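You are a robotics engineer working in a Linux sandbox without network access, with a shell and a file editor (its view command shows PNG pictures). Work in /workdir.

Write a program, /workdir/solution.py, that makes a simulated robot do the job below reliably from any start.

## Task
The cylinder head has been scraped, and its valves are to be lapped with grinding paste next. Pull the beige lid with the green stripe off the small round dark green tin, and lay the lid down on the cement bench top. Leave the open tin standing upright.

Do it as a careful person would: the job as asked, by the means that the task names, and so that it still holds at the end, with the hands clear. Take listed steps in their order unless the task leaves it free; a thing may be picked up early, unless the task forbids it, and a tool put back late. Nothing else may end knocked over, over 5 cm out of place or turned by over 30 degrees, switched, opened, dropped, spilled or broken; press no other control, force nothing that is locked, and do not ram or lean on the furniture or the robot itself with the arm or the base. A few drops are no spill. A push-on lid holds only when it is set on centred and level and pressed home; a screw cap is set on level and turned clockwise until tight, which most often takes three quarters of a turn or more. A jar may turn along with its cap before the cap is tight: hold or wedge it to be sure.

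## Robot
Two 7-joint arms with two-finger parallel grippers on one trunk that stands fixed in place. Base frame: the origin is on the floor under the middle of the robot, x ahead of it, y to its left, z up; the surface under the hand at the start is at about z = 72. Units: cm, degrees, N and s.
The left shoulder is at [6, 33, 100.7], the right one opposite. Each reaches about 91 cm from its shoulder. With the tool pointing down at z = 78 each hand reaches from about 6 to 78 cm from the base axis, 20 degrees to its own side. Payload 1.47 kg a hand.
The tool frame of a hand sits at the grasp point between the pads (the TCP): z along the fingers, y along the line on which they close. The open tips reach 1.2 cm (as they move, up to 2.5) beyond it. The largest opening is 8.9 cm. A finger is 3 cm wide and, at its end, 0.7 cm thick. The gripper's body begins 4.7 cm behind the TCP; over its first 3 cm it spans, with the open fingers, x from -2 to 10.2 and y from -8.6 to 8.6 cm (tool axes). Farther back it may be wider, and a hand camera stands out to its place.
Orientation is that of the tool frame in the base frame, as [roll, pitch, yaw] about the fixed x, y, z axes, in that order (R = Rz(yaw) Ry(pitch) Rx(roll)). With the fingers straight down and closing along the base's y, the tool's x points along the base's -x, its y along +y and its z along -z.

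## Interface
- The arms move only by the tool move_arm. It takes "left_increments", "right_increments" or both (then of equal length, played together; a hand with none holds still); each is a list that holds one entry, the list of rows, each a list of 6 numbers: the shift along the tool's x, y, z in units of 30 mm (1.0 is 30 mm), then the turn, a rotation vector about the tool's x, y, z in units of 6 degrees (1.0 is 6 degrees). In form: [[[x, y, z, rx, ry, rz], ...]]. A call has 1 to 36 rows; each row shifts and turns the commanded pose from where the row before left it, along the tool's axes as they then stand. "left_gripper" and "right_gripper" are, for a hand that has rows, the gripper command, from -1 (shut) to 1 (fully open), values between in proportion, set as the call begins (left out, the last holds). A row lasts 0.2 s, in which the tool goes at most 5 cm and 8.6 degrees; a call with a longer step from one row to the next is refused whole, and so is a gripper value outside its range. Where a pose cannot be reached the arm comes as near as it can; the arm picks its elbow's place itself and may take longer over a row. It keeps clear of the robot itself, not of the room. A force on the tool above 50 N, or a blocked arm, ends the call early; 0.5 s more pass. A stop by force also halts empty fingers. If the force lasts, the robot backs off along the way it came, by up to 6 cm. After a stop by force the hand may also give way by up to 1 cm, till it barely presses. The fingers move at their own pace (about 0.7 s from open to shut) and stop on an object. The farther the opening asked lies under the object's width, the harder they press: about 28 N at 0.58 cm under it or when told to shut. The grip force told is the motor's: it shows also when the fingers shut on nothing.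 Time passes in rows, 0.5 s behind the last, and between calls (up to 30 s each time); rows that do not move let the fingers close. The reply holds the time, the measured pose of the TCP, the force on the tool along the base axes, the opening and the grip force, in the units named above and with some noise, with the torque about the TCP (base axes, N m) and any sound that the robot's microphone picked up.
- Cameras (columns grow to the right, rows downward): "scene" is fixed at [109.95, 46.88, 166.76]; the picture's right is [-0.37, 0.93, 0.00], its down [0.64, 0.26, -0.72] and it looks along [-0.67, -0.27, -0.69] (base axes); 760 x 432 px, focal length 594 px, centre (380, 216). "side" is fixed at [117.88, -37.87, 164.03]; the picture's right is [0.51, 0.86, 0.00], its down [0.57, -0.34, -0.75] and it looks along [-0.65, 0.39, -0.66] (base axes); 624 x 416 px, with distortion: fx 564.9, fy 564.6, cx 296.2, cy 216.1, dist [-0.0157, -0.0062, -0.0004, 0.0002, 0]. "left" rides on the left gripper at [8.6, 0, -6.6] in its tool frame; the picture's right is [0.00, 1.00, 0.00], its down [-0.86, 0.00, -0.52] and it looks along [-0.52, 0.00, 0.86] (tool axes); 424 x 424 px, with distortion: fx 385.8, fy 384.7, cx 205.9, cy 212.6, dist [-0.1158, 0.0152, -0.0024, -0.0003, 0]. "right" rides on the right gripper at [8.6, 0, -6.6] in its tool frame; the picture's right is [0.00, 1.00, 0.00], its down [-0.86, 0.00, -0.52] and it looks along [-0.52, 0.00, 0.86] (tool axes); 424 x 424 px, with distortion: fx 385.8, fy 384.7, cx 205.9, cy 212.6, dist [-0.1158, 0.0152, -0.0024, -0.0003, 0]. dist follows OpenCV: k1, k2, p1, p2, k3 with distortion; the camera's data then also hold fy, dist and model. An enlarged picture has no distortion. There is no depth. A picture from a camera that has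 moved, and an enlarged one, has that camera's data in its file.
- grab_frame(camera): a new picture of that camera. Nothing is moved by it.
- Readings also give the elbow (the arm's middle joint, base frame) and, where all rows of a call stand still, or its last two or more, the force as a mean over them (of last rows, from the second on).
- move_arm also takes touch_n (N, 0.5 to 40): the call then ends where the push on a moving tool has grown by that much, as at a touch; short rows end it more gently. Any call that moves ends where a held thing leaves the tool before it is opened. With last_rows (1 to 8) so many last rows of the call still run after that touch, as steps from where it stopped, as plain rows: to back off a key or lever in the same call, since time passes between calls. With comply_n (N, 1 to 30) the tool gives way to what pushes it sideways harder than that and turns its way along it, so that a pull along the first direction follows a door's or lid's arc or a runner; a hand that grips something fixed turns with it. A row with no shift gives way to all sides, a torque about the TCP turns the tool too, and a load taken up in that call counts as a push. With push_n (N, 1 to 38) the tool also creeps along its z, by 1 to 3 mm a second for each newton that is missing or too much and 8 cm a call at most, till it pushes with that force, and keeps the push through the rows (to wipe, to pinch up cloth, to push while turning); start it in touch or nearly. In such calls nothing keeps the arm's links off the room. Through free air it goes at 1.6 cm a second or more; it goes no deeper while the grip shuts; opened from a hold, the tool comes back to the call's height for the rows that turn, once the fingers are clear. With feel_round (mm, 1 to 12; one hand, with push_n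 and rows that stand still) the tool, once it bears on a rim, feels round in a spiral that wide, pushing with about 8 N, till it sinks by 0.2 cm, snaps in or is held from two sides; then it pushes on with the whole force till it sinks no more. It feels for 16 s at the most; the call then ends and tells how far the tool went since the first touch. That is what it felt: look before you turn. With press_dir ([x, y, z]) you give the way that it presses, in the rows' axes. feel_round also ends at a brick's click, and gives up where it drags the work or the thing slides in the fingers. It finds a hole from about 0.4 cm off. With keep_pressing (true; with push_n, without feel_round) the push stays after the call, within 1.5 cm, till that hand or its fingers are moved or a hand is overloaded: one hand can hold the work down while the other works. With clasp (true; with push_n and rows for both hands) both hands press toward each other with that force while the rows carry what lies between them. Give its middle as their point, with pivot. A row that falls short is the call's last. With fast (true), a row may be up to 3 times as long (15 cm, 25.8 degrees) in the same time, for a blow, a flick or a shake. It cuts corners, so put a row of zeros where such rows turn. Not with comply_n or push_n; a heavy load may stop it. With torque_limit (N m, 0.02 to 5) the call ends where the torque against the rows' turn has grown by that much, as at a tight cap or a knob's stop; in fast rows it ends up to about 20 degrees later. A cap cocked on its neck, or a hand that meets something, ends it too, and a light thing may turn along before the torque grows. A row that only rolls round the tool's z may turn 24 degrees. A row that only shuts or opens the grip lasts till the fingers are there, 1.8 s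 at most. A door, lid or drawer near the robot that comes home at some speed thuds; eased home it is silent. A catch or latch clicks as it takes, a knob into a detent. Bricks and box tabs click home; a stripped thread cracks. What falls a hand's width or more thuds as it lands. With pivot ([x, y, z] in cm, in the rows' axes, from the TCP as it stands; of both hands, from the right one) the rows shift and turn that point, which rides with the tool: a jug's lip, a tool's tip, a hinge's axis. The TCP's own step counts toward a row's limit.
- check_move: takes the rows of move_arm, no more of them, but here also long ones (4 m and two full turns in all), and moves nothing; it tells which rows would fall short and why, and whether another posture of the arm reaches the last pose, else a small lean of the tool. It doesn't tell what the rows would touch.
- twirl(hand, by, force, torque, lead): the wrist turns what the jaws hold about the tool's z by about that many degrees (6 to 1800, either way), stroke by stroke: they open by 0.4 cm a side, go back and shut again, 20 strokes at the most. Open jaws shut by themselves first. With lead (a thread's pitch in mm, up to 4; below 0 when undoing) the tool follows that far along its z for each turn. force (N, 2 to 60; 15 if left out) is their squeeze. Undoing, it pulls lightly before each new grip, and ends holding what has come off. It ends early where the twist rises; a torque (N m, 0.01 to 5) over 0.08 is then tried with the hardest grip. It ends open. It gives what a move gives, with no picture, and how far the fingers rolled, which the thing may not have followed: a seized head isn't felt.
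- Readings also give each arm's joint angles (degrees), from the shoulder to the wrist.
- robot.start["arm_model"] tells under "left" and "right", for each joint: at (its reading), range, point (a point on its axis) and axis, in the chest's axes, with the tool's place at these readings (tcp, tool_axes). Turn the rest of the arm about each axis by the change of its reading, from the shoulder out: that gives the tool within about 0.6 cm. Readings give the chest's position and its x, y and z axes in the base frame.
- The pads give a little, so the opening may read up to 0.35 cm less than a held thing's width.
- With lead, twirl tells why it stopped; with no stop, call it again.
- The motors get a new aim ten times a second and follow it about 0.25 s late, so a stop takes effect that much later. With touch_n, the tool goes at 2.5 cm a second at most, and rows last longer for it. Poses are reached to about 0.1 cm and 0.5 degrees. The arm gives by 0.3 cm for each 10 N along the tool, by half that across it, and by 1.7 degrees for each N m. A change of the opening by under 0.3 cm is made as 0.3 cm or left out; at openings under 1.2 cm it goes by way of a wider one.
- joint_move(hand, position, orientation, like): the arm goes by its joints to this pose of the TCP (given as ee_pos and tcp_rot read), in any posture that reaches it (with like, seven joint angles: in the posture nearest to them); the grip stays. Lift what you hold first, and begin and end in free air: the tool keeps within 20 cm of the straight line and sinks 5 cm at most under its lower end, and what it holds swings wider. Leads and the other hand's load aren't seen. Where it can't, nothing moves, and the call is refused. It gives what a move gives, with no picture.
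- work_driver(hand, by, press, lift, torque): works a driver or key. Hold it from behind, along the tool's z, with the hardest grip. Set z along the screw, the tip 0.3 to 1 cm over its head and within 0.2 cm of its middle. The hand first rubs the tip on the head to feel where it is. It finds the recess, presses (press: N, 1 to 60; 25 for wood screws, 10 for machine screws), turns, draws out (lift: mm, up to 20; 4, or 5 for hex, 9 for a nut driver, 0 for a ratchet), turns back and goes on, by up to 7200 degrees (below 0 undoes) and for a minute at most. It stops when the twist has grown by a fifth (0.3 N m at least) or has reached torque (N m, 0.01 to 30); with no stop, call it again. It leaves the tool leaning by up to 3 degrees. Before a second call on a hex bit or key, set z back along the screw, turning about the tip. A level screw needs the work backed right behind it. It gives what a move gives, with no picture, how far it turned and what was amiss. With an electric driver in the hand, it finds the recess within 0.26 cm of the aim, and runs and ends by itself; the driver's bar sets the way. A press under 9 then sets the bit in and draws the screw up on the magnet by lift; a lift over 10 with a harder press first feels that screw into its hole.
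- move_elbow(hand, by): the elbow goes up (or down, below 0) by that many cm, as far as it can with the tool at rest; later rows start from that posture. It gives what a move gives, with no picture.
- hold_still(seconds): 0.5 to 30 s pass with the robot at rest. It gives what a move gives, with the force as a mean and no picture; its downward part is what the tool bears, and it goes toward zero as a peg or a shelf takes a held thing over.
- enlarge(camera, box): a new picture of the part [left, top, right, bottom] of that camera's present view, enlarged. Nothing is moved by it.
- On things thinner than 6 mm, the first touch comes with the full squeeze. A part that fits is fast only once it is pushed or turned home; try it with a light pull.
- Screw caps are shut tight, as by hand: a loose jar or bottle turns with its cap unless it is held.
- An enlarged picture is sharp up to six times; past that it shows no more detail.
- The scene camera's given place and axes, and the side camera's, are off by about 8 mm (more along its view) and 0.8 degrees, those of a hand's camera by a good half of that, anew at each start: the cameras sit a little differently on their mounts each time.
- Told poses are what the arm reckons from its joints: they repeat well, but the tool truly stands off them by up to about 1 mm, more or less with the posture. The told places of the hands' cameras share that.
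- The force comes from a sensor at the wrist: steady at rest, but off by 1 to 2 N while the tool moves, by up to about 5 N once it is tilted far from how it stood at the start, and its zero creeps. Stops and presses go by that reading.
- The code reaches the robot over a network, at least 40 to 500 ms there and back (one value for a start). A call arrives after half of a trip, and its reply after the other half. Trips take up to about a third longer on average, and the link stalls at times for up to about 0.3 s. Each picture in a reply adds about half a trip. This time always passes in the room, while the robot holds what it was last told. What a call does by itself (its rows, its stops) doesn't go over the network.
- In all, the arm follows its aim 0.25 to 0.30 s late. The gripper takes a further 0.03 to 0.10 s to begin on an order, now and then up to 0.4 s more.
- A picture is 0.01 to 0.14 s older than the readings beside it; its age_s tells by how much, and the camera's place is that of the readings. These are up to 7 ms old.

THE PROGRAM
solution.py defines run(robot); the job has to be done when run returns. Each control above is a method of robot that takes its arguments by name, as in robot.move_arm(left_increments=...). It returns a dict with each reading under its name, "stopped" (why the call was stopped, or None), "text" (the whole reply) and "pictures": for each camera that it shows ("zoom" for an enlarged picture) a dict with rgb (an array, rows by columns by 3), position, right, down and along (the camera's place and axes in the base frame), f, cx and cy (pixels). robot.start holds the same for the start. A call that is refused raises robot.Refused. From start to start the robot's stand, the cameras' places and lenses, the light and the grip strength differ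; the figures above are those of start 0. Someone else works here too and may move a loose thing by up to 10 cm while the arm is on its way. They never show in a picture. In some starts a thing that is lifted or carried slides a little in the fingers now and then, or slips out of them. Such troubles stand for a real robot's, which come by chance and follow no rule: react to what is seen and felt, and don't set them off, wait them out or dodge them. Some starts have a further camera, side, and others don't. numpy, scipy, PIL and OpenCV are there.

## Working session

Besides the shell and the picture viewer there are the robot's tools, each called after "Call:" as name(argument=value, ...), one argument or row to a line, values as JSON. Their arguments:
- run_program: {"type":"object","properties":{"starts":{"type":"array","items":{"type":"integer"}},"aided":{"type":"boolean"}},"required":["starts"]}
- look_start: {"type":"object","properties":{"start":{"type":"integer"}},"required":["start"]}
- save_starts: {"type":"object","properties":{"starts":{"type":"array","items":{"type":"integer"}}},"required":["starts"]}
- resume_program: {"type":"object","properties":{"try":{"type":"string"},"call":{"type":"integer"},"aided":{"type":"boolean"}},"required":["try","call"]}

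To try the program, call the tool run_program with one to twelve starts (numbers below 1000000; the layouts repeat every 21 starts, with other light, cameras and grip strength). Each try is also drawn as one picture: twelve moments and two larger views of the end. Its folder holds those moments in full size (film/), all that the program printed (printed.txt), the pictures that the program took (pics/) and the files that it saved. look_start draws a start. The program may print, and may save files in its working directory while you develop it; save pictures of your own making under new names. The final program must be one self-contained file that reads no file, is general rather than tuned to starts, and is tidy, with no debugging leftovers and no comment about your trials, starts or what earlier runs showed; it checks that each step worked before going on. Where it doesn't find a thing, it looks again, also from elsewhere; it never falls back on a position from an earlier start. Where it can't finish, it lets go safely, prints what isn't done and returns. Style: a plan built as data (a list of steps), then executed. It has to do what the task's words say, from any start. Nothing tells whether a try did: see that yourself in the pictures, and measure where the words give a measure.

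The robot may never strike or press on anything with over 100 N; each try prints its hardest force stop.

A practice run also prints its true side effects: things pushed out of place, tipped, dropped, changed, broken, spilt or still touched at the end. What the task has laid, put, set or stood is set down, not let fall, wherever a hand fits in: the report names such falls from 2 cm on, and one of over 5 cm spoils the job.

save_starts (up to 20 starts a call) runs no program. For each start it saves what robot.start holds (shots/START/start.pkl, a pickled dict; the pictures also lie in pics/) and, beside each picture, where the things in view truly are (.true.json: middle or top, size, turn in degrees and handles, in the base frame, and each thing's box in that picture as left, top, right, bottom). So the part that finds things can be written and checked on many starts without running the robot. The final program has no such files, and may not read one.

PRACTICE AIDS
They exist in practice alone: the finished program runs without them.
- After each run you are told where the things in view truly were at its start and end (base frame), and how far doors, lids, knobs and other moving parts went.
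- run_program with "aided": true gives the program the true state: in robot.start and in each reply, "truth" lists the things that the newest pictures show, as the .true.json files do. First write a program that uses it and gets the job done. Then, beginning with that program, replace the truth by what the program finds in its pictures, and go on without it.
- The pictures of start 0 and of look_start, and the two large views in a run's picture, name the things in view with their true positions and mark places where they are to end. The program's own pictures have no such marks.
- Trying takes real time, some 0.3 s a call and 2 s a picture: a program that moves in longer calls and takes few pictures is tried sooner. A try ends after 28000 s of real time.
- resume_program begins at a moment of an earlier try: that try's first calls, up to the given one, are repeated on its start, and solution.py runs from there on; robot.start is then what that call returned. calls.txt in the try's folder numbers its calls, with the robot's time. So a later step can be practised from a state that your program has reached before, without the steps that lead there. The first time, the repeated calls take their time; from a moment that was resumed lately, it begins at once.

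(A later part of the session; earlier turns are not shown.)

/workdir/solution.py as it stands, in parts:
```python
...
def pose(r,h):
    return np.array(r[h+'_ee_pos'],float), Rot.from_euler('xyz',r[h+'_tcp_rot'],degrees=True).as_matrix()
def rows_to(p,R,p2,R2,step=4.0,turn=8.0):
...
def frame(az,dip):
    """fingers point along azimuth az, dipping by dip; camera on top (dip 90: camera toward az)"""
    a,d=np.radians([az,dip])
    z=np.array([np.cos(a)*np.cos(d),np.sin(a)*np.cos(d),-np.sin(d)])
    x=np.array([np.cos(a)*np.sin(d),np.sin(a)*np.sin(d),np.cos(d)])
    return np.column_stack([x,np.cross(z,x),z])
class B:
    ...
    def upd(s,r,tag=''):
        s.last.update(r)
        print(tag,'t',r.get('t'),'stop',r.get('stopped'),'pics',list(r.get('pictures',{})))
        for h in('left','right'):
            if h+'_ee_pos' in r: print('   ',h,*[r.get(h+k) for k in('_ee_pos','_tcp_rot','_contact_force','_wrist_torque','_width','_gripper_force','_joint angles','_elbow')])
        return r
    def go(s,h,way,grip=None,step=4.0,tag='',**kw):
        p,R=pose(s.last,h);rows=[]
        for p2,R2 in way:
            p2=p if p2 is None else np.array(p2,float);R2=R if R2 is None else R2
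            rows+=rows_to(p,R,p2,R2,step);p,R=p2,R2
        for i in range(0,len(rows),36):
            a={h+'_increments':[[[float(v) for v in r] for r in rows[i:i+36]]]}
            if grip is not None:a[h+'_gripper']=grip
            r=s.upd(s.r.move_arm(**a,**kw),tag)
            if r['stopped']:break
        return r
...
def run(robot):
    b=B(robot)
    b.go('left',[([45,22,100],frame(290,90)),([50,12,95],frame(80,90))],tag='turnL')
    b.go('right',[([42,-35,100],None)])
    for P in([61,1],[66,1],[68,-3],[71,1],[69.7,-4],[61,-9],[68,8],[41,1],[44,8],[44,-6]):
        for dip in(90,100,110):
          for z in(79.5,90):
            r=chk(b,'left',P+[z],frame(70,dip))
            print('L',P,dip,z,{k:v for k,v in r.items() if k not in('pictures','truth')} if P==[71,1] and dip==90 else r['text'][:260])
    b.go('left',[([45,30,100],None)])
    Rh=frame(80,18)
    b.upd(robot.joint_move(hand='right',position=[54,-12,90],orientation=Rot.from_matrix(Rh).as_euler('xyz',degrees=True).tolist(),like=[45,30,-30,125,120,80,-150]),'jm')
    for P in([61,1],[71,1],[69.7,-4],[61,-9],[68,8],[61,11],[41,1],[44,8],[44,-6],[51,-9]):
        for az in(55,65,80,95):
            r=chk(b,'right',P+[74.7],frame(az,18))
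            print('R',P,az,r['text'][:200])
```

```bash
cd /workdir; cut -c1-330 $(ls -d runs/* | tail -1)/printed.txt
```

```text
turnL t 7.3 stop None pics []
    left [50.06, 12.02, 94.96] [179.9, 0.2, 80.0] [-0.1, 0.2, 0.1] [-0.03, -0.01, 0.0] 8.87 0.1 [29.5, 4.3, -4.2, 114.8, 0.5, 60.7, 105.1] [12.7, 29.72, 129.5]
    right [42.14, -19.11, 102.22] [-179.9, -0.1, 179.9] [0.1, -0.1, 0.3] [0.02, 0.02, 0.0] 8.87 0.1 [81.0, -29.3, -49.3, 124.6, -22.4, 76.7, -138.8] [8.18, -44.8, 127.9]
 t 9.2 stop None pics []
    left [50.06, 12.06, 94.97] [179.9, 0.2, 79.8] [0.0, 0.1, 0.3] [-0.01, 0.01, 0.0] 8.87 0.1 [29.5, 4.3, -4.2, 114.9, 0.5, 60.7, 104.9] [12.61, 29.69, 129.51]
    right [41.96, -35.03, 100.03] [179.9, -0.1, -180.0] [0.1, 0.0, 0.4] [-0.01, 0.01, 0.0] 8.87 0.0 [66.4, -44.2, -53.7, 131.0, -34.6, 80.9, -151.6] [2.6, -51.39, 123.9]
L [61, 1] 90 79.5 every row is in reach
L [61, 1] 90 90 every row is in reach
L [61, 1] 100 79.5 every row is in reach
L [61, 1] 100 90 every row is in reach
L [61, 1] 110 79.5 every row is in reach
L [61, 1] 110 90 every row is in reach
L [66, 1] 90 79.5 every row is in reach
L [66, 1] 90 90 every row is in reach
L [66, 1] 100 79.5 every row is in reach
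L [66, 1] 100 90 every row is in reach
L [66, 1] 110 79.5 every row is in reach
L [66, 1] 110 90 every row is in reach
L [68, -3] 90 79.5 every row is in reach
L [68, -3] 90 90 left hand would fall short: row 6 (row 6: the arm is stretched; short by 0.8 cm and 0.0 degrees; no clear posture reaches the last pose from here; it does with the tool turned by [-5.0, -14.0, 0.0] degrees about the base axes)
L [68, -3] 100 79.5 every row is in reach
L [68, -3] 100 90 every row is in reach
L [68, -3] 110 79.5 every row is in reach
L [68, -3] 110 90 every row is in reach
L [71, 1] 90 79.5 {'stopped': None, 'text': 'every row is in reach', 'every row is in reach': ''}
L [71, 1] 90 90 {'stopped': None, 'text': 'left hand would fall short: row 7 (row 7: the arm is stretched; short by 1.6 cm and 1.0 degrees; no clear posture reaches the last pose from here; it does with the tool turned by [-5.0, -14.0, 0.0] degrees about the base axes)', 'left hand would fall short': 'row 7 (row 7: the arm is st
L [71, 1] 100 79.5 every row is in reach
L [71, 1] 100 90 left hand would fall short: row 7 (row 7: the arm is stretched; short by 1.1 cm and 1.0 degrees; no clear posture reaches the last pose from here; it does with the tool turned by [-5.0, -14.0, 3.0] degrees about the base axes)
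L [71, 1] 110 79.5 every row is in reach
L [71, 1] 110 90 left hand would fall short: row 7 (row 7: the arm is stretched; short by 0.8 cm and 1.0 degrees; no clear posture reaches the last pose from here; it does with the tool turned by [-5.0, -13.0, 5.0] degrees about the base axes)
L [69.7, -4] 90 79.5 left hand would fall short: row 8 (row 8: the arm is stretched; short by 1.6 cm and 1.0 degrees; no clear posture reaches the last pose from here; it does with the tool turned by [-5.0, -14.0, 0.0] degrees about the base axes)
L [69.7, -4] 90 90 left hand would fall short: row 7 (row 7: the arm is stretched; short by 3.0 cm and 1.0 degrees; no clear posture reaches the last pose from here; it does with the tool turned by [-10.0, -28.0, 0.0] degrees about the base axes)
L [69.7, -4] 100 79.5 left hand would fall short: row 8 (row 8: the arm is stretched; short by 0.7 cm and 0.0 degrees; no clear posture reaches the last pose from here; it does with the tool turned by [-5.0, -14.0, 3.0] degrees about the base axes)
L [69.7, -4] 100 90 left hand would fall short: row 7 (row 7: the arm is stretched; short by 2.2 cm and 1.0 degrees; no clear posture reaches the last pose from here; it does with the tool turned by [13.0, -27.0, 4.0] degrees about the base axes)
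L [69.7, -4] 110 79.5 every row is in reach
L [69.7, -4] 110 90 left hand would fall short: row 7 (row 7: the arm is stretched; short by 1.5 cm and 1.0 degrees; no clear posture reaches the last pose from here; it does with the tool turned by [-5.0, -13.0, 5.0] degrees about the base axes)
L [61, -9] 90 79.5 every row is in reach
L [61, -9] 90 90 every row is in reach
L [61, -9] 100 79.5 every row is in reach
L [61, -9] 100 90 every row is in reach
L [61, -9] 110 79.5 every row is in reach
L [61, -9] 110 90 every row is in reach
L [68, 8] 90 79.5 every row is in reach
L [68, 8] 90 90 every row is in reach
L [68, 8] 100 79.5 every row is in reach
L [68, 8] 100 90 every row is in reach
L [68, 8] 110 79.5 every row is in reach
L [68, 8] 110 90 every row is in reach
L [41, 1] 90 79.5 every row is in reach
L [41, 1] 90 90 every row is in reach
L [41, 1] 100 79.5 every row is in reach
L [41, 1] 100 90 every row is in reach
L [41, 1] 110 79.5 every row is in reach
L [41, 1] 110 90 every row is in reach
L [44, 8] 90 79.5 every row is in reach
L [44, 8] 90 90 every row is in reach
L [44, 8] 100 79.5 every row is in reach
L [44, 8] 100 90 every row is in reach
L [44, 8] 110 79.5 every row is in reach
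L [44, 8] 110 90 every row is in reach
L [44, -6] 90 79.5 every row is in reach
L [44, -6] 90 90 every row is in reach
L [44, -6] 100 79.5 every row is in reach
L [44, -6] 100 90 every row is in reach
L [44, -6] 110 79.5 every row is in reach
L [44, -6] 110 90 every row is in reach
 t 28.9 stop None pics []
    left [44.98, 29.88, 100.07] [179.9, 0.2, 79.8] [0.1, 0.2, 0.0] [-0.04, 0.02, 0.01] 8.87 0.0 [23.2, -17.2, -16.8, 128.1, -5.1, 68.3, 88.8] [3.09, 35.9, 130.19]
    right [41.97, -35.0, 100.02] [180.0, -0.1, 179.9] [0.3, 0.4, 0.2] [-0.07, 0.04, 0.0] 8.87 0.1 [66.5, -44.1, -53.7, 131.0, -34.5, 80.9, -151.5] [2.61, -51.31, 123.9]
jm t 32.5 stop None pics []
    left [44.99, 29.9, 100.07] [179.9, 0.2, 79.8] [-0.2, 0.2, 0.0] [-0.03, -0.04, 0.0] 8.87 0.1 [23.2, -17.2, -16.8, 128.2, -5.1, 68.3, 88.8] [3.09, 35.9, 130.19]
    right [54.02, -12.01, 89.95] [179.8, -72.2, 80.5] [0.7, -0.7, 1.0] [-0.11, 0.05, 0.11] 8.87 0.0 [36.0, 22.1, -38.4, 127.5, 94.9, 81.2, -143.0] [19.9, -26.91, 126.28]
R [61, 1] 55 every row is in reach
R [61, 1] 65 every row is in reach
R [61, 1] 80 every row is in reach
R [61, 1] 95 every row is in reach
R [71, 1] 55 every row is in reach
R [71, 1] 65 every row is in reach
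R [71, 1] 80 every row is in reach
R [71, 1] 95 every row is in reach
R [69.7, -4] 55 every row is in reach
R [69.7, -4] 65 every row is in reach
R [69.7, -4] 80 every row is in reach
R [69.7, -4] 95 every row is in reach
R [61, -9] 55 every row is in reach
R [61, -9] 65 every row is in reach
R [61, -9] 80 every row is in reach
R [61, -9] 95 every row is in reach
R [68, 8] 55 every row is in reach
R [68, 8] 65 every row is in reach
R [68, 8] 80 every row is in reach
R [68, 8] 95 every row is in reach
R [61, 11] 55 every row is in reach
R [61, 11] 65 every row is in reach
R [61, 11] 80 every row is in reach
R [61, 11] 95 every row is in reach
R [41, 1] 55 every row is in reach
R [41, 1] 65 every row is in reach
R [41, 1] 80 every row is in reach
R [41, 1] 95 every row is in reach
R [44, 8] 55 every row is in reach
R [44, 8] 65 every row is in reach
R [44, 8] 80 every row is in reach
R [44, 8] 95 every row is in reach
R [44, -6] 55 every row is in reach
R [44, -6] 65 every row is in reach
R [44, -6] 80 every row is in reach
R [44, -6] 95 every row is in reach
R [51, -9] 55 every row is in reach
R [51, -9] 65 every row is in reach
R [51, -9] 80 every row is in reach
R [51, -9] 95 every row is in reach
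```

```bash
cd /workdir; cat > main.py <<'E'
"""Pull the lid off the grinding paste tin and lay it on the bench.

The right hand holds the tin from the side while the left hand takes the lid from above.
Units: cm, degrees, N; base frame.
"""
from collections import namedtuple

import cv2
import numpy as np
from scipy.ndimage import map_coordinates
from scipy.optimize import minimize
from scipy.spatial.transform import Rotation

# The tin and its lid.
LID_RADIUS = 2.65
LID_DEPTH = 0.9
STRIPE_HALF = 1.03
TIN_RADIUS = 2.5
TIN_HEIGHT = 6.3            # with the lid on
BENCH_ABOUT = 72.0

# The robot.
FULL_OPENING = 8.9
TIP_REACH = ([0.0, 3.1, 5.3, 6.7, 8.9], [2.42, 2.47, 2.22, 1.95, 1.22])   # opening -> tips beyond the TCP
SHOULDER = {"left": np.array([6.0, 33.0]), "right": np.array([6.0, -33.0])}
SIDE_POSTURE = [45, 30, -30, 125, 120, 80, -150]    # right arm, wrist riding high over the bench
UP = np.array([0.0, 0.0, 1.0])

HOLD_DIP = 18.0
HOLD_HEIGHT = 2.7
HOLD_BACK = 0.7
GRIP_DEPTH = 1.05
SURE_MATCH = 0.5


class StepFailed(Exception):
    """A step did not have the effect that it was meant to have."""


def heading(angle):
    return np.array([np.cos(np.radians(angle)), np.sin(np.radians(angle)), 0.0])


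def tool_axes(azimuth, dip):
    """Fingers point along the azimuth and down by dip; the camera is on top or ahead."""
    ahead, d = heading(azimuth), np.radians(dip)
    z = np.cos(d) * ahead - np.sin(d) * UP
    x = np.sin(d) * ahead + np.cos(d) * UP
    return np.column_stack([x, np.cross(z, x), z])


def tip_reach(opening):
    return float(np.interp(opening, *TIP_REACH))


def flat_distance(a, b):
    return float(np.hypot(a[0] - b[0], a[1] - b[1]))


# ---------------------------------------------------------------- pictures

def project(pic, points):
    """Pixel columns and rows of base-frame points, and which of them are in view."""
    d = points - pic["position"]
    depth = d @ pic["along"]
    ahead = depth > 1.0
    depth = np.where(ahead, depth, 1.0)
    x, y = d @ pic["right"] / depth, d @ pic["down"] / depth
    r2 = x * x + y * y
    if pic.get("dist") is not None:
        k1, k2, p1, p2, k3 = pic["dist"]
        gain = 1 + r2 * (k1 + r2 * (k2 + r2 * k3))
        x, y = (x * gain + 2 * p1 * x * y + p2 * (r2 + 2 * x * x),
                y * gain + p1 * (r2 + 2 * y * y) + 2 * p2 * x * y)
    u = pic["f"] * x + pic["cx"] - 0.5
    v = (pic.get("fy") or pic["f"]) * y + pic["cy"] - 0.5
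    rows, cols = pic["rgb"].shape[:2]
    return u, v, ahead & (r2 < 1.2) & (u >= 0) & (v >= 0) & (u <= cols - 1) & (v <= rows - 1)


class PlanView:
    """A picture redrawn as seen from straight above, for the level plane through centre."""

    def __init__(self, pic, centre, half, cell):
        n = int(round(half / cell))
        steps = np.arange(-n, n + 1) * cell
        self.cell = cell
        self.x, self.y = np.meshgrid(centre[0] + steps, centre[1] + steps)
        u, v, self.seen = project(pic, np.dstack([self.x, self.y, np.full_like(self.x, centre[2])]))
        rgb = pic["rgb"].astype(np.float32)
        pixels_per_cell = cell * pic["f"] / np.linalg.norm(centre - pic["position"])
        if pixels_per_cell > 1.5:
            rgb = cv2.GaussianBlur(rgb, (0, 0), 0.35 * pixels_per_cell)
        self.rgb = cv2.remap(rgb, u.astype(np.float32), v.astype(np.float32), cv2.INTER_LINEAR,
                             borderMode=cv2.BORDER_REPLICATE)

    def edges(self, blur, soft):
        """Brightness gradients, levelled so that light and shade count alike."""
        level = cv2.GaussianBlur(np.log(0.6 * self.rgb[..., 0] + 0.4 * self.rgb[..., 1] + 10), (0, 0), blur)
        gx, gy = cv2.Sobel(level, cv2.CV_32F, 1, 0) / 8, cv2.Sobel(level, cv2.CV_32F, 0, 1) / 8
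        scale = (self.seen / (np.hypot(gx, gy) + soft)).astype(np.float32)
        return gx * scale, gy * scale

    def sample(self, field, points):
        return map_coordinates(field, [(points[:, 1] - self.y[0, 0]) / self.cell,
                                       (points[:, 0] - self.x[0, 0]) / self.cell], order=1)


def lid_outline(turn, radius):
    """The lid's rim and the stripe's borders: points, and the way that it gets lighter there."""
    angles = np.linspace(0, 2 * np.pi, 120, endpoint=False)
    ring = np.column_stack([np.cos(angles), np.sin(angles)])
    half = STRIPE_HALF / LID_RADIUS
    beige, green = ring[np.abs(ring[:, 1]) > half + 0.04], ring[np.abs(ring[:, 1]) < half - 0.06]
    along = np.linspace(-1, 1, 24) * (np.sqrt(1 - half ** 2) - 0.06)
    sides = np.repeat([1.0, -1.0], len(along))
    rot = np.array([[np.cos(turn), np.sin(turn)], [-np.sin(turn), np.cos(turn)]])
    rim = np.vstack([beige, green]), np.vstack([-beige, 0.5 * green])
    stripe = np.column_stack([np.tile(along, 2), half * sides]), np.column_stack([0 * sides, sides])
    return [(radius * points @ rot, normals @ rot) for points, normals in (rim, stripe)]


def outline_match(view, edges, points, normals):
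    """How well the edges follow an outline, for every place of it in the view."""
    n = int(np.abs(points).max() / view.cell) + 2
    index, part = np.divmod(points / view.cell + n, 1.0)
    index = index.astype(int)
    total = 0
    for axis in (0, 1):
        kernel = np.zeros((2 * n + 1, 2 * n + 1), np.float32)
        for dx, dy in ((0, 0), (0, 1), (1, 0), (1, 1)):
            weight = np.abs(1 - dx - part[:, 0]) * np.abs(1 - dy - part[:, 1]) / len(points)
            np.add.at(kernel, (index[:, 1] + dy, index[:, 0] + dx), weight * normals[:, axis])
        total = total + cv2.filter2D(edges[axis], -1, kernel, borderType=cv2.BORDER_CONSTANT)
    return np.maximum(total, 0)


def lid_scores(view, radii):
    """For every cell the best match of the striped lid, with its turn and radius."""
    edges = view.edges(0.8, 0.04)
    shapes = [(turn, radius) for radius in radii for turn in np.arange(18) * np.pi / 18]
    scores = np.array([np.sqrt(np.prod([outline_match(view, edges, *part) for part in lid_outline(*shape)], 0))
                       for shape in shapes])
    return scores.max(0), np.array(shapes)[scores.argmax(0)]


def sight_lid(pic, near, within):
    """The middle of the lid's top in a close picture (range from its size) and the match."""
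    view = PlanView(pic, near, within + 4, 0.2)
    scores, shapes = lid_scores(view, LID_RADIUS * np.array([0.88, 0.94, 1.0, 1.06, 1.12]))
    scores[np.hypot(view.x - near[0], view.y - near[1]) > within] = 0
    best = np.unravel_index(scores.argmax(), scores.shape)
    fit = np.array([view.x[best], view.y[best], *shapes[best]])
    fine = PlanView(pic, np.array([fit[0], fit[1], near[2]]), 4, 0.04)
    for blur, soft in ((3.0, 0.03), (1.3, 0.08)):
        gx, gy = fine.edges(blur, soft)

        def mismatch(p):
            return -sum(np.mean(fine.sample(gx, p[:2] + points) * normals[:, 0]
                                + fine.sample(gy, p[:2] + points) * normals[:, 1])
                        for points, normals in lid_outline(p[2], p[3]))

        simplex = np.vstack([fit, fit + np.diag([0.1, 0.1, 0.05, 0.06])])
        fit = minimize(mismatch, fit, method="Nelder-Mead",
                       options={"initial_simplex": simplex, "xatol": 0.003, "fatol": 1e-3}).x
    ray = np.array([fit[0], fit[1], near[2]]) - pic["position"]
    return pic["position"] + ray * LID_RADIUS / fit[3], float(scores[best])


def likely_places(pics, height):
    """Places where the pictures, taken together, best show the lid."""
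    total = 0
    for pic in pics:
        view = PlanView(pic, np.array([55.0, 0.0, height]), 45, 0.25)
        scores = lid_scores(view, [LID_RADIUS])[0]
        clear = np.maximum(scores - 0.35, 0) ** 2
        spread = cv2.dilate(clear, cv2.getStructuringElement(cv2.MORPH_ELLIPSE, (33, 33)))
        total = total + spread + 0.3 * clear * 100 / np.linalg.norm(pic["position"] - [55.0, 0.0, height])
    places = []
    while len(places) < 4 and total.max() > 0.01:
        best = np.unravel_index(total.argmax(), total.shape)
        places.append(np.array([view.x[best], view.y[best], height]))
        total[np.hypot(view.x - view.x[best], view.y - view.y[best]) < 9] = 0
    return places


# ---------------------------------------------------------------- hands

class Hand:
    """One arm with its gripper and camera; readings are shared between both hands."""

    def __init__(self, robot, name, readings):
        self.robot, self.name, self.readings = robot, name, readings
        self.camera_shift = np.zeros(3)     # true place of the camera less the told one, tool axes

    @property
    def pos(self):
        return np.array(self.readings[self.name + "_ee_pos"], float)

    @property
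    def axes(self):
        return Rotation.from_euler("xyz", self.readings[self.name + "_tcp_rot"], degrees=True).as_matrix()

    @property
    def width(self):
        return float(self.readings[self.name + "_width"])

    @property
    def force(self):
        return np.array(self.readings[self.name + "_contact_force"], float)

    def rows(self, poses, step):
        pos, axes, rows = self.pos, self.axes, []
        for goal, goal_axes in poses:
            turn = Rotation.from_matrix(axes.T @ goal_axes).as_rotvec(degrees=True)
            n = int(max(np.linalg.norm(goal - pos) / step, np.linalg.norm(turn) / 8.0)) + 1
            for _ in range(n):
                rows.append([*(axes.T @ (goal - pos) / n / 3.0).tolist(), *(turn / n / 6.0).tolist()])
                axes = axes @ Rotation.from_rotvec(turn / n, degrees=True).as_matrix()
            pos = goal
        return rows

    def play(self, rows, opening=None, **options):
        """Run the rows; returns why they were stopped, or None."""
        if opening is not None:
            options[self.name + "_gripper"] = float(np.clip(2 * opening / FULL_OPENING - 1, -1, 1))
        for first in range(0, len(rows), 36):
            reply = self.robot.move_arm(**{self.name + "_increments": [rows[first:first + 36]]}, **options)
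            self.readings.update(reply)
            if reply["stopped"]:
                return reply["stopped"]
        return None

    def move(self, *poses, step=3.0, **options):
        return self.play(self.rows(poses, step), **options)

    def go(self, *poses, tolerance=0.6, **options):
        """A move that has to arrive."""
        stopped = self.move(*poses, **options)
        miss = np.linalg.norm(self.pos - poses[-1][0])
        if stopped or miss > tolerance:
            raise StepFailed(f"the {self.name} hand ended {miss:.1f} cm off its goal ({stopped})")

    def shift(self, by, **options):
        return self.move((self.pos + by, self.axes), **options)

    def reaches(self, *poses):
        rows = self.rows(poses, 12.0)
        return "fall short" not in self.robot.check_move(**{self.name + "_increments": [rows]})["text"]

    def set_opening(self, opening):
        self.play([[0.0] * 6], opening=opening)

    def picture(self):
        pic = dict(self.robot.grab_frame(camera=self.name)["pictures"][self.name])
        pic["position"] = np.asarray(pic["position"]) + self.axes @ self.camera_shift
        return pic


# ---------------------------------------------------------------- the job

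class Job:
    def __init__(self, robot):
        self.robot = robot
        readings = dict(robot.start)
        self.picker = Hand(robot, "left", readings)
        self.holder = Hand(robot, "right", readings)
        self.bench = BENCH_ABOUT
        self.top = None             # middle of the lid's top while it is on the tin
        self.azimuth = None         # the way that the holding hand points
        self.lean = 0.0
        self.spot = None
        self.clues = []             # linear conditions on the two cameras' shifts

    @property
    def ahead(self):
        return heading(self.azimuth)

    @property
    def picker_axes(self):
        return tool_axes(self.azimuth, 90 + self.lean)

    @property
    def holder_axes(self):
        return tool_axes(self.azimuth, HOLD_DIP)

    def all_pictures(self):
        return [self.robot.grab_frame(camera=name)["pictures"][name] for name in self.robot.start["pictures"]]

    def add_clue(self, matrix, misfit):
        """Refit the cameras' shifts, given that matrix @ (their change) should equal misfit."""
        shifts = np.concatenate([self.picker.camera_shift, self.holder.camera_shift])
        self.clues.append((matrix, misfit + matrix @ shifts))
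        a, b = (np.concatenate(part) for part in zip(*self.clues))
        shifts = np.linalg.solve(a.T @ a + 0.04 * np.eye(6), a.T @ b)
        self.picker.camera_shift, self.holder.camera_shift = shifts[:3], shifts[3:]

    def see_lid(self, hand, within=12.0):
        place, match = sight_lid(hand.picture(), self.top, within)
        print("   see", hand.name, place.round(2), round(match, 2))
        return place if match > SURE_MATCH and abs(place[2] - self.top[2]) < 3 else None

    def turn_picker(self, pos, azimuth, **options):
        """Take the left hand to pos, turning the way round that its wrist allows."""
        x = self.picker.axes[:, 0]
        begin, end = ((a - 150) % 360 + 150 for a in (np.degrees(np.arctan2(x[1], x[0])), azimuth))
        parts = np.linspace(0, 1, int(abs(end - begin) / 90) + 2)[1:]
        here = self.picker.pos
        self.picker.go(*[(here + t * (pos - here), tool_axes(begin + t * (end - begin), 90)) for t in parts],
                       **options)

    def over(self, place, height):
        """A place for the left hand to look down from, drawn in where the arm would be stretched."""
        out = place[:2] - SHOULDER["left"]
        out *= min(1.0, 66.0 / np.linalg.norm(out))
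        return np.array([*(SHOULDER["left"] + out), place[2] + height])

    def find_tin(self):
        places = likely_places(self.all_pictures(), self.bench + TIN_HEIGHT)
        print(places)
        if not places:
            raise StepFailed("no picture shows the tin")
        self.top = places[0]

    def bring_hands(self):
        out = self.top[:2] - SHOULDER["right"]
        self.azimuth = float(np.degrees(np.arctan2(out[1], out[0]))) + 42
        standoff = self.top - 13 * self.ahead + 11 * UP
        orientation = Rotation.from_matrix(self.holder_axes).as_euler("xyz", degrees=True)
        self.holder.readings.update(self.robot.joint_move(
            hand="right", position=standoff.tolist(), orientation=orientation.tolist(), like=SIDE_POSTURE))
        place = self.see_lid(self.holder)
        if place is None:
            raise StepFailed("the right hand's camera does not show the tin")
        self.top[:2] = place[:2]
        self.holder.go((self.top - 13 * self.ahead + 4 * UP, self.holder_axes))

    def match_cameras(self):
        for turn in (-100, 0):
            goal = self.over(self.top, 12)
            self.turn_picker(goal, self.azimuth + turn)
            places = [self.see_lid(hand) for hand in (self.picker, self.holder)]
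            if any(place is None for place in places):
                raise StepFailed("the tin is not in view of both hands")
            self.add_clue(np.hstack([self.picker.axes, -self.holder.axes]), places[1] - places[0])
            self.top[:2] = places[1][:2]
            print("shifts", self.picker.camera_shift.round(2), self.holder.camera_shift.round(2))

    def feel_lid(self):
        place = self.see_lid(self.picker)
        if place is None:
            raise StepFailed("the tin is out of view")
        self.top[:2] = place[:2]
        self.picker.go((self.top + 6 * UP, self.picker_axes), opening=2.0)
        place = self.see_lid(self.holder)
        if place is None or flat_distance(place, self.top) > 0.8:
            raise StepFailed("the tin has moved")
        stopped = self.picker.shift(-5.5 * UP, step=0.3, touch_n=3)
        height = self.picker.pos[2] - tip_reach(self.picker.width)
        self.picker.go((self.top + 10 * UP, self.picker_axes))
        if not stopped:
            raise StepFailed("the fingers did not meet the lid")
        self.add_clue(np.hstack([np.zeros(3), self.holder.axes[2]])[None], np.array([height - place[2]]))
        self.top[2], self.bench = height, height - TIN_HEIGHT
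        print("height", height, "shifts", self.picker.camera_shift.round(2), self.holder.camera_shift.round(2))

    def hold_tin(self):
        axes = self.holder_axes
        for back in (7.0, 3.5, 0.0):
            place = self.see_lid(self.holder)
            if place is None or flat_distance(place, self.top) > 1.0:
                raise StepFailed("the tin has moved")
            self.top[:2] = place[:2]
            grasp = self.top - HOLD_BACK * self.ahead + (HOLD_HEIGHT - TIN_HEIGHT) * UP
            self.holder.go((grasp - back * axes[:, 2], axes), step=1.0, touch_n=6)
        self.see_lid(self.holder)
        self.holder.set_opening(0.0)
        if abs(self.holder.width - 2 * TIN_RADIUS) > 0.5:
            raise StepFailed("the right hand does not hold the tin")
        place = self.see_lid(self.holder)
        self.see_lid(self.picker)
        along = (place - self.holder.pos) @ self.ahead
        self.top[:2] = (self.holder.pos + along * self.ahead)[:2]
        print("top", self.top)

    def grip_lid(self):
        axes = self.picker_axes
        grasp = self.top - GRIP_DEPTH * UP - tip_reach(2 * LID_RADIUS) * axes[:, 2]
        self.picker.go((grasp + 3 * UP, axes), opening=6.8, step=2.0)
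        self.picker.go((grasp, axes), step=0.5, touch_n=5)
        self.picker.set_opening(0.0)
        if abs(self.picker.width - 2 * LID_RADIUS) > 0.4:
            raise StepFailed("the left hand does not hold the lid")

    def pull_lid(self):
        gap = self.picker.pos[2] - self.holder.pos[2]
        rest = self.picker.force[2]
        for _ in range(12):
            stopped = self.picker.play([[*(self.picker.axes.T @ UP * 0.2 / 3.0).tolist(), 0, 0, 0]] * 2)
            if stopped:
                raise StepFailed(stopped)
            if self.picker.pos[2] - self.holder.pos[2] - gap > 0.7 and rest - self.picker.force[2] < 3:
                return
        raise StepFailed("the lid does not come off")

    def lay_lid(self):
        axes = self.picker_axes
        lifted = self.picker.pos
        lifted[2] = self.top[2] - GRIP_DEPTH + tip_reach(self.picker.width) + 1.5
        self.spot = self.top + 9 * self.ahead - TIN_HEIGHT * UP
        down = self.spot + tip_reach(self.picker.width) * UP
        self.picker.go((lifted, axes), (lifted + 7 * self.ahead, axes), (down + 1.2 * UP, axes), step=2.0)
        if not self.picker.shift(-2.0 * UP, step=0.25, touch_n=3):
            raise StepFailed("no bench under the lid")
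        self.picker.set_opening(6.6)
        self.picker.go((self.picker.pos + 10 * UP, axes), step=2.0)
        self.picker.picture()

    def release_tin(self):
        self.holder.set_opening(FULL_OPENING)
        self.holder.go((self.holder.pos - 8 * self.holder_axes[:, 2], self.holder_axes), step=1.5)
        self.holder.go((self.holder.pos + 10 * UP, self.holder_axes))
        self.all_pictures()


Step = namedtuple("Step", "name action")

PLAN = [
    Step("find the tin", Job.find_tin),
    Step("bring the hands", Job.bring_hands),
    Step("match the cameras", Job.match_cameras),
    Step("feel the lid", Job.feel_lid),
    Step("hold the tin", Job.hold_tin),
    Step("grip the lid", Job.grip_lid),
    Step("pull the lid", Job.pull_lid),
    Step("lay the lid down", Job.lay_lid),
    Step("let go of the tin", Job.release_tin),
]


def run(robot):
    job = Job(robot)
    for step in PLAN:
        print("==", step.name)
        try:
            step.action(job)
        except StepFailed as trouble:
            print("FAILED", step.name, trouble)
            job.all_pictures()
            return
E
cat > devwrap.py <<'E'


# ---- development logging only
_run = run
class _Log:
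    def __init__(s, r):
        s._r = r; s.start = r.start; s.Refused = r.Refused; s.n = 0; s.where = {}
        s._truth(r.start)
    def _truth(s, r):
        for t in r.get('truth', []) or []:
            c = t.get('centre')
            if c is None: continue
            old = s.where.get(t['name'])
            new = (c, t.get('tilt'))
            if (old is None and 'tin' in t['name']) or (old is not None and (np.abs(np.array(old[0]) - c).max() > 0.15 or abs((old[1] or 0) - (new[1] or 0)) > 2)):
                print('      TRUE', t['name'], c, 'tilt', t.get('tilt'), 'yaw', t.get('yaw'))
                s.where[t['name']] = new
            s.where.setdefault(t['name'], new)
    def __getattr__(s, k):
        f = getattr(s._r, k)
        def g(**a):
            r = f(**a); s.n += 1
            if k in ('move_arm', 'joint_move', 'hold_still'):
                for h in ('left', 'right'):
                    if h + '_increments' in a or a.get('hand') == h or k == 'hold_still':
                        print(f"    #{s.n} t{r['t']} {h[0]}", r[h + '_ee_pos'], r[h + '_tcp_rot'], 'F', r[h + '_contact_force'], 'w', r[h + '_width'], r[h + '_gripper_force'],
                              [round(v) for v in r[h + '_joint angles']], (r['stopped'] or '')[:110], [l for l in r['text'].split('\n') if 'sound' in l or 'hear' in l] or '')
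            s._truth(r)
            return r
        return g
def run(robot):
    _run(_Log(robot))
E
cat main.py devwrap.py > solution.py
cat > t2.py <<'E'
import pickle,json,time
from main import *
E_=[]
for i in range(40):
    s=pickle.load(open(f'shots/{i}/start.pkl','rb'))
    c=np.array([t for t in json.load(open(f'shots/{i}/pics/000_scene.true.json'))['things'] if t['name']=='paste tin lid'][0]['centre']);c[2]=78.33
    t0=time.time()
    pl=likely_places([p for k,p in s['pictures'].items() if k!='side'],78.3)
    t1=time.time()
    o=f'{i:2d} {(pl[0]-c)[:2]} {len(pl)} {t1-t0:.1f}'
    for cam in('left','right'):
        p,m=sight_lid(s['pictures'][cam],c+[2,2,0],12)
        if m>0.6:
            pic=s['pictures'][cam];e=p-c;E_.append([e@pic['right'],e@pic['down'],e@pic['along'],e@(c-pic['position'])/np.linalg.norm(c-pic['position'])**2*100])
        o+=f' | {m:.2f} {(p-c).round(2)}'
    print(o,round(time.time()-t1,2))
print(np.mean(E_,0),np.std(E_,0))
E
python t2.py
```

```text
 0 [0.5 0.5] 2 1.2 | 0.73 [ 1.16 -0.12 -1.34] | 0.28 [ 9.22 -3.24  4.62] 0.94
 1 [ 1.  -0.5] 4 1.2 | 0.73 [ 0.91 -0.55  0.  ] | 0.69 [ 0.74  1.15 -1.02] 0.94
 2 [-0.25  0.5 ] 4 1.1 | 0.73 [ 0.65 -0.27 -1.35] | 0.60 [ 0.65  1.14 -0.08] 0.91
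 3 [-0.25 -0.5 ] 4 1.1 | 0.63 [-0.63 -0.45  0.29] | 0.61 [ 1.1   0.37 -1.28] 0.92
 4 [0.5  0.25] 3 1.1 | 0.72 [ 1.38 -0.32 -1.35] | 0.70 [ 0.69  0.23 -0.29] 0.91
 5 [0.25 0.  ] 4 1.1 | 0.76 [ 0.36 -0.25 -0.46] | 0.57 [ 1.01  0.74 -1.3 ] 0.9
 6 [0.5  0.25] 4 1.1 | 0.75 [ 0.57  0.18 -0.27] | 0.65 [ 0.29  0.65 -0.21] 0.91
 7 [1. 0.] 4 1.1 | 0.74 [ 1.39 -0.16 -0.41] | 0.55 [ 0.56  0.29 -0.01] 0.94
 8 [-0.75 -1.25] 2 1.1 | 0.12 [-4.6   9.33  3.28] | 0.20 [13.83 -2.43 -0.78] 0.96
 9 [-0.25  1.5 ] 4 1.1 | 0.25 [7.73 7.29 4.33] | 0.57 [ 0.81  0.61 -1.17] 0.97
10 [-1.5  -0.75] 4 1.2 | 0.14 [17.61  2.44 -7.42] | 0.08 [  8.64  -3.48 -10.2 ] 1.02
11 [ 0.5  -0.25] 3 1.2 | 0.75 [ 0.6  -0.25 -0.08] | 0.69 [ 0.76  0.73 -0.87] 0.96
12 [0. 0.] 4 1.2 | 0.35 [ 0.89 -1.   -0.34] | 0.69 [ 0.82  0.89 -1.57] 0.99
13 [-0.25 -0.25] 4 1.2 | 0.75 [ 0.82 -0.91 -1.46] | 0.03 [ 83.3   54.3  -83.14] 1.07
14 [-0.25 -0.5 ] 4 1.2 | 0.74 [-0.12 -0.45 -0.23] | 0.62 [ 0.99  0.3  -2.02] 0.95
15 [-0.5  -0.75] 4 1.2 | 0.74 [-0.03 -0.83 -0.42] | 0.11 [10.38 -6.48 -2.86] 0.95
16 [0.  0.5] 4 1.2 | 0.74 [ 0.22  0.19 -0.52] | 0.36 [-0.32  0.15  0.53] 0.98
17 [1.   1.25] 2 1.2 | 0.20 [17.48 -0.25 -4.05] | 0.68 [ 0.9   1.27 -0.1 ] 0.96
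18 [ 0.   -0.25] 4 1.2 | 0.74 [ 0.72 -0.57 -1.1 ] | 0.40 [ 10.96   9.25 -12.94] 0.99
19 [ 0.5  -0.25] 4 1.2 | 0.74 [ 0.12 -0.02  0.47] | 0.14 [ 1.51 -6.36 -2.16] 0.99
20 [0.   0.75] 1 1.2 | 0.74 [ 1.03 -0.21 -0.29] | 0.72 [-0.05  0.8  -0.34] 0.97
21 [-0.25  0.  ] 4 1.2 | 0.49 [-0.42  0.1   0.47] | 0.63 [ 0.4  0.8 -1.9] 0.96
22 [ 0.   -0.25] 4 1.2 | 0.75 [ 0.06 -0.16  0.01] | 0.11 [10.76 -6.46 -0.42] 0.97
23 [0.   0.25] 4 1.2 | 0.75 [ 0.83 -0.08 -1.12] | 0.66 [ 0.22  0.46 -1.33] 0.96
24 [-1.25 -0.5 ] 4 1.1 | 0.54 [-0.47 -0.11 -0.72] | 0.15 [ -1.74   0.81 -14.65] 0.94
25 [ 0.25 -0.25] 2 1.2 | 0.29 [8.79 6.35 2.88] | 0.70 [ 0.82  0.17 -0.75] 0.94
26 [0.5 0. ] 4 1.1 | 0.74 [ 0.85 -0.16 -0.4 ] | 0.09 [ 2.4  -9.33 -1.71] 0.95
27 [-0.5  -0.25] 4 1.1 | 0.09 [ 8.63 10.81  2.26] | 0.60 [-0.08  0.16 -0.6 ] 0.93
28 [ 0.25 -0.75] 3 1.1 | 0.74 [-0.09 -0.67  0.24] | 0.69 [ 0.7   0.75 -1.24] 0.92
29 [0.5 0. ] 4 1.1 | 0.54 [ 0.58 -0.04 -0.2 ] | 0.20 [-4.22 -4.57 -3.07] 0.95
30 [-0.25 -0.25] 4 1.1 | 0.45 [ 0.97 -0.86 -0.69] | 0.66 [ 0.63  0.27 -1.07] 0.94
31 [ 0.   -0.75] 4 1.1 | 0.74 [-0.38 -0.38  0.57] | 0.65 [ 0.71  0.76 -1.6 ] 0.89
32 [0.25 0.5 ] 3 1.1 | 0.76 [ 0.73  0.14 -0.63] | 0.67 [ 0.56  1.46 -0.97] 0.92
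33 [ 0.75 -0.25] 4 1.1 | 0.13 [20.18  4.48 -6.88] | 0.20 [14.07 -1.57 -4.58] 0.94
34 [0.5 0. ] 4 1.1 | 0.74 [ 0.81  0.03 -0.26] | 0.24 [12.15 -1.38  0.58] 0.94
35 [ 0.25 -0.5 ] 2 1.2 | 0.76 [ 0.39 -0.46 -0.15] | 0.11 [ 1.17 -6.56 -2.79] 0.98
36 [0.25 0.5 ] 3 1.2 | 0.72 [ 1.52 -0.26 -1.7 ] | 0.65 [ 0.37  0.17 -1.24] 0.95
37 [-0.5  -0.25] 4 1.1 | 0.17 [14.06  5.64 -0.48] | 0.66 [ 0.1   0.22 -0.85] 0.96
38 [0.5 0.5] 2 1.1 | 0.33 [ 1.05 -0.53 -1.78] | 0.59 [ 0.71  0.72 -0.34] 0.94
39 [-0.25  0.25] 4 1.2 | 0.75 [ 0.99 -0.38 -1.61] | 0.66 [ 0.63  0.25 -1.29] 0.95
[0.11946118 0.12269343 0.92652369 2.42608437] [0.56591528 0.35267534 0.71161384 1.61474835]
```

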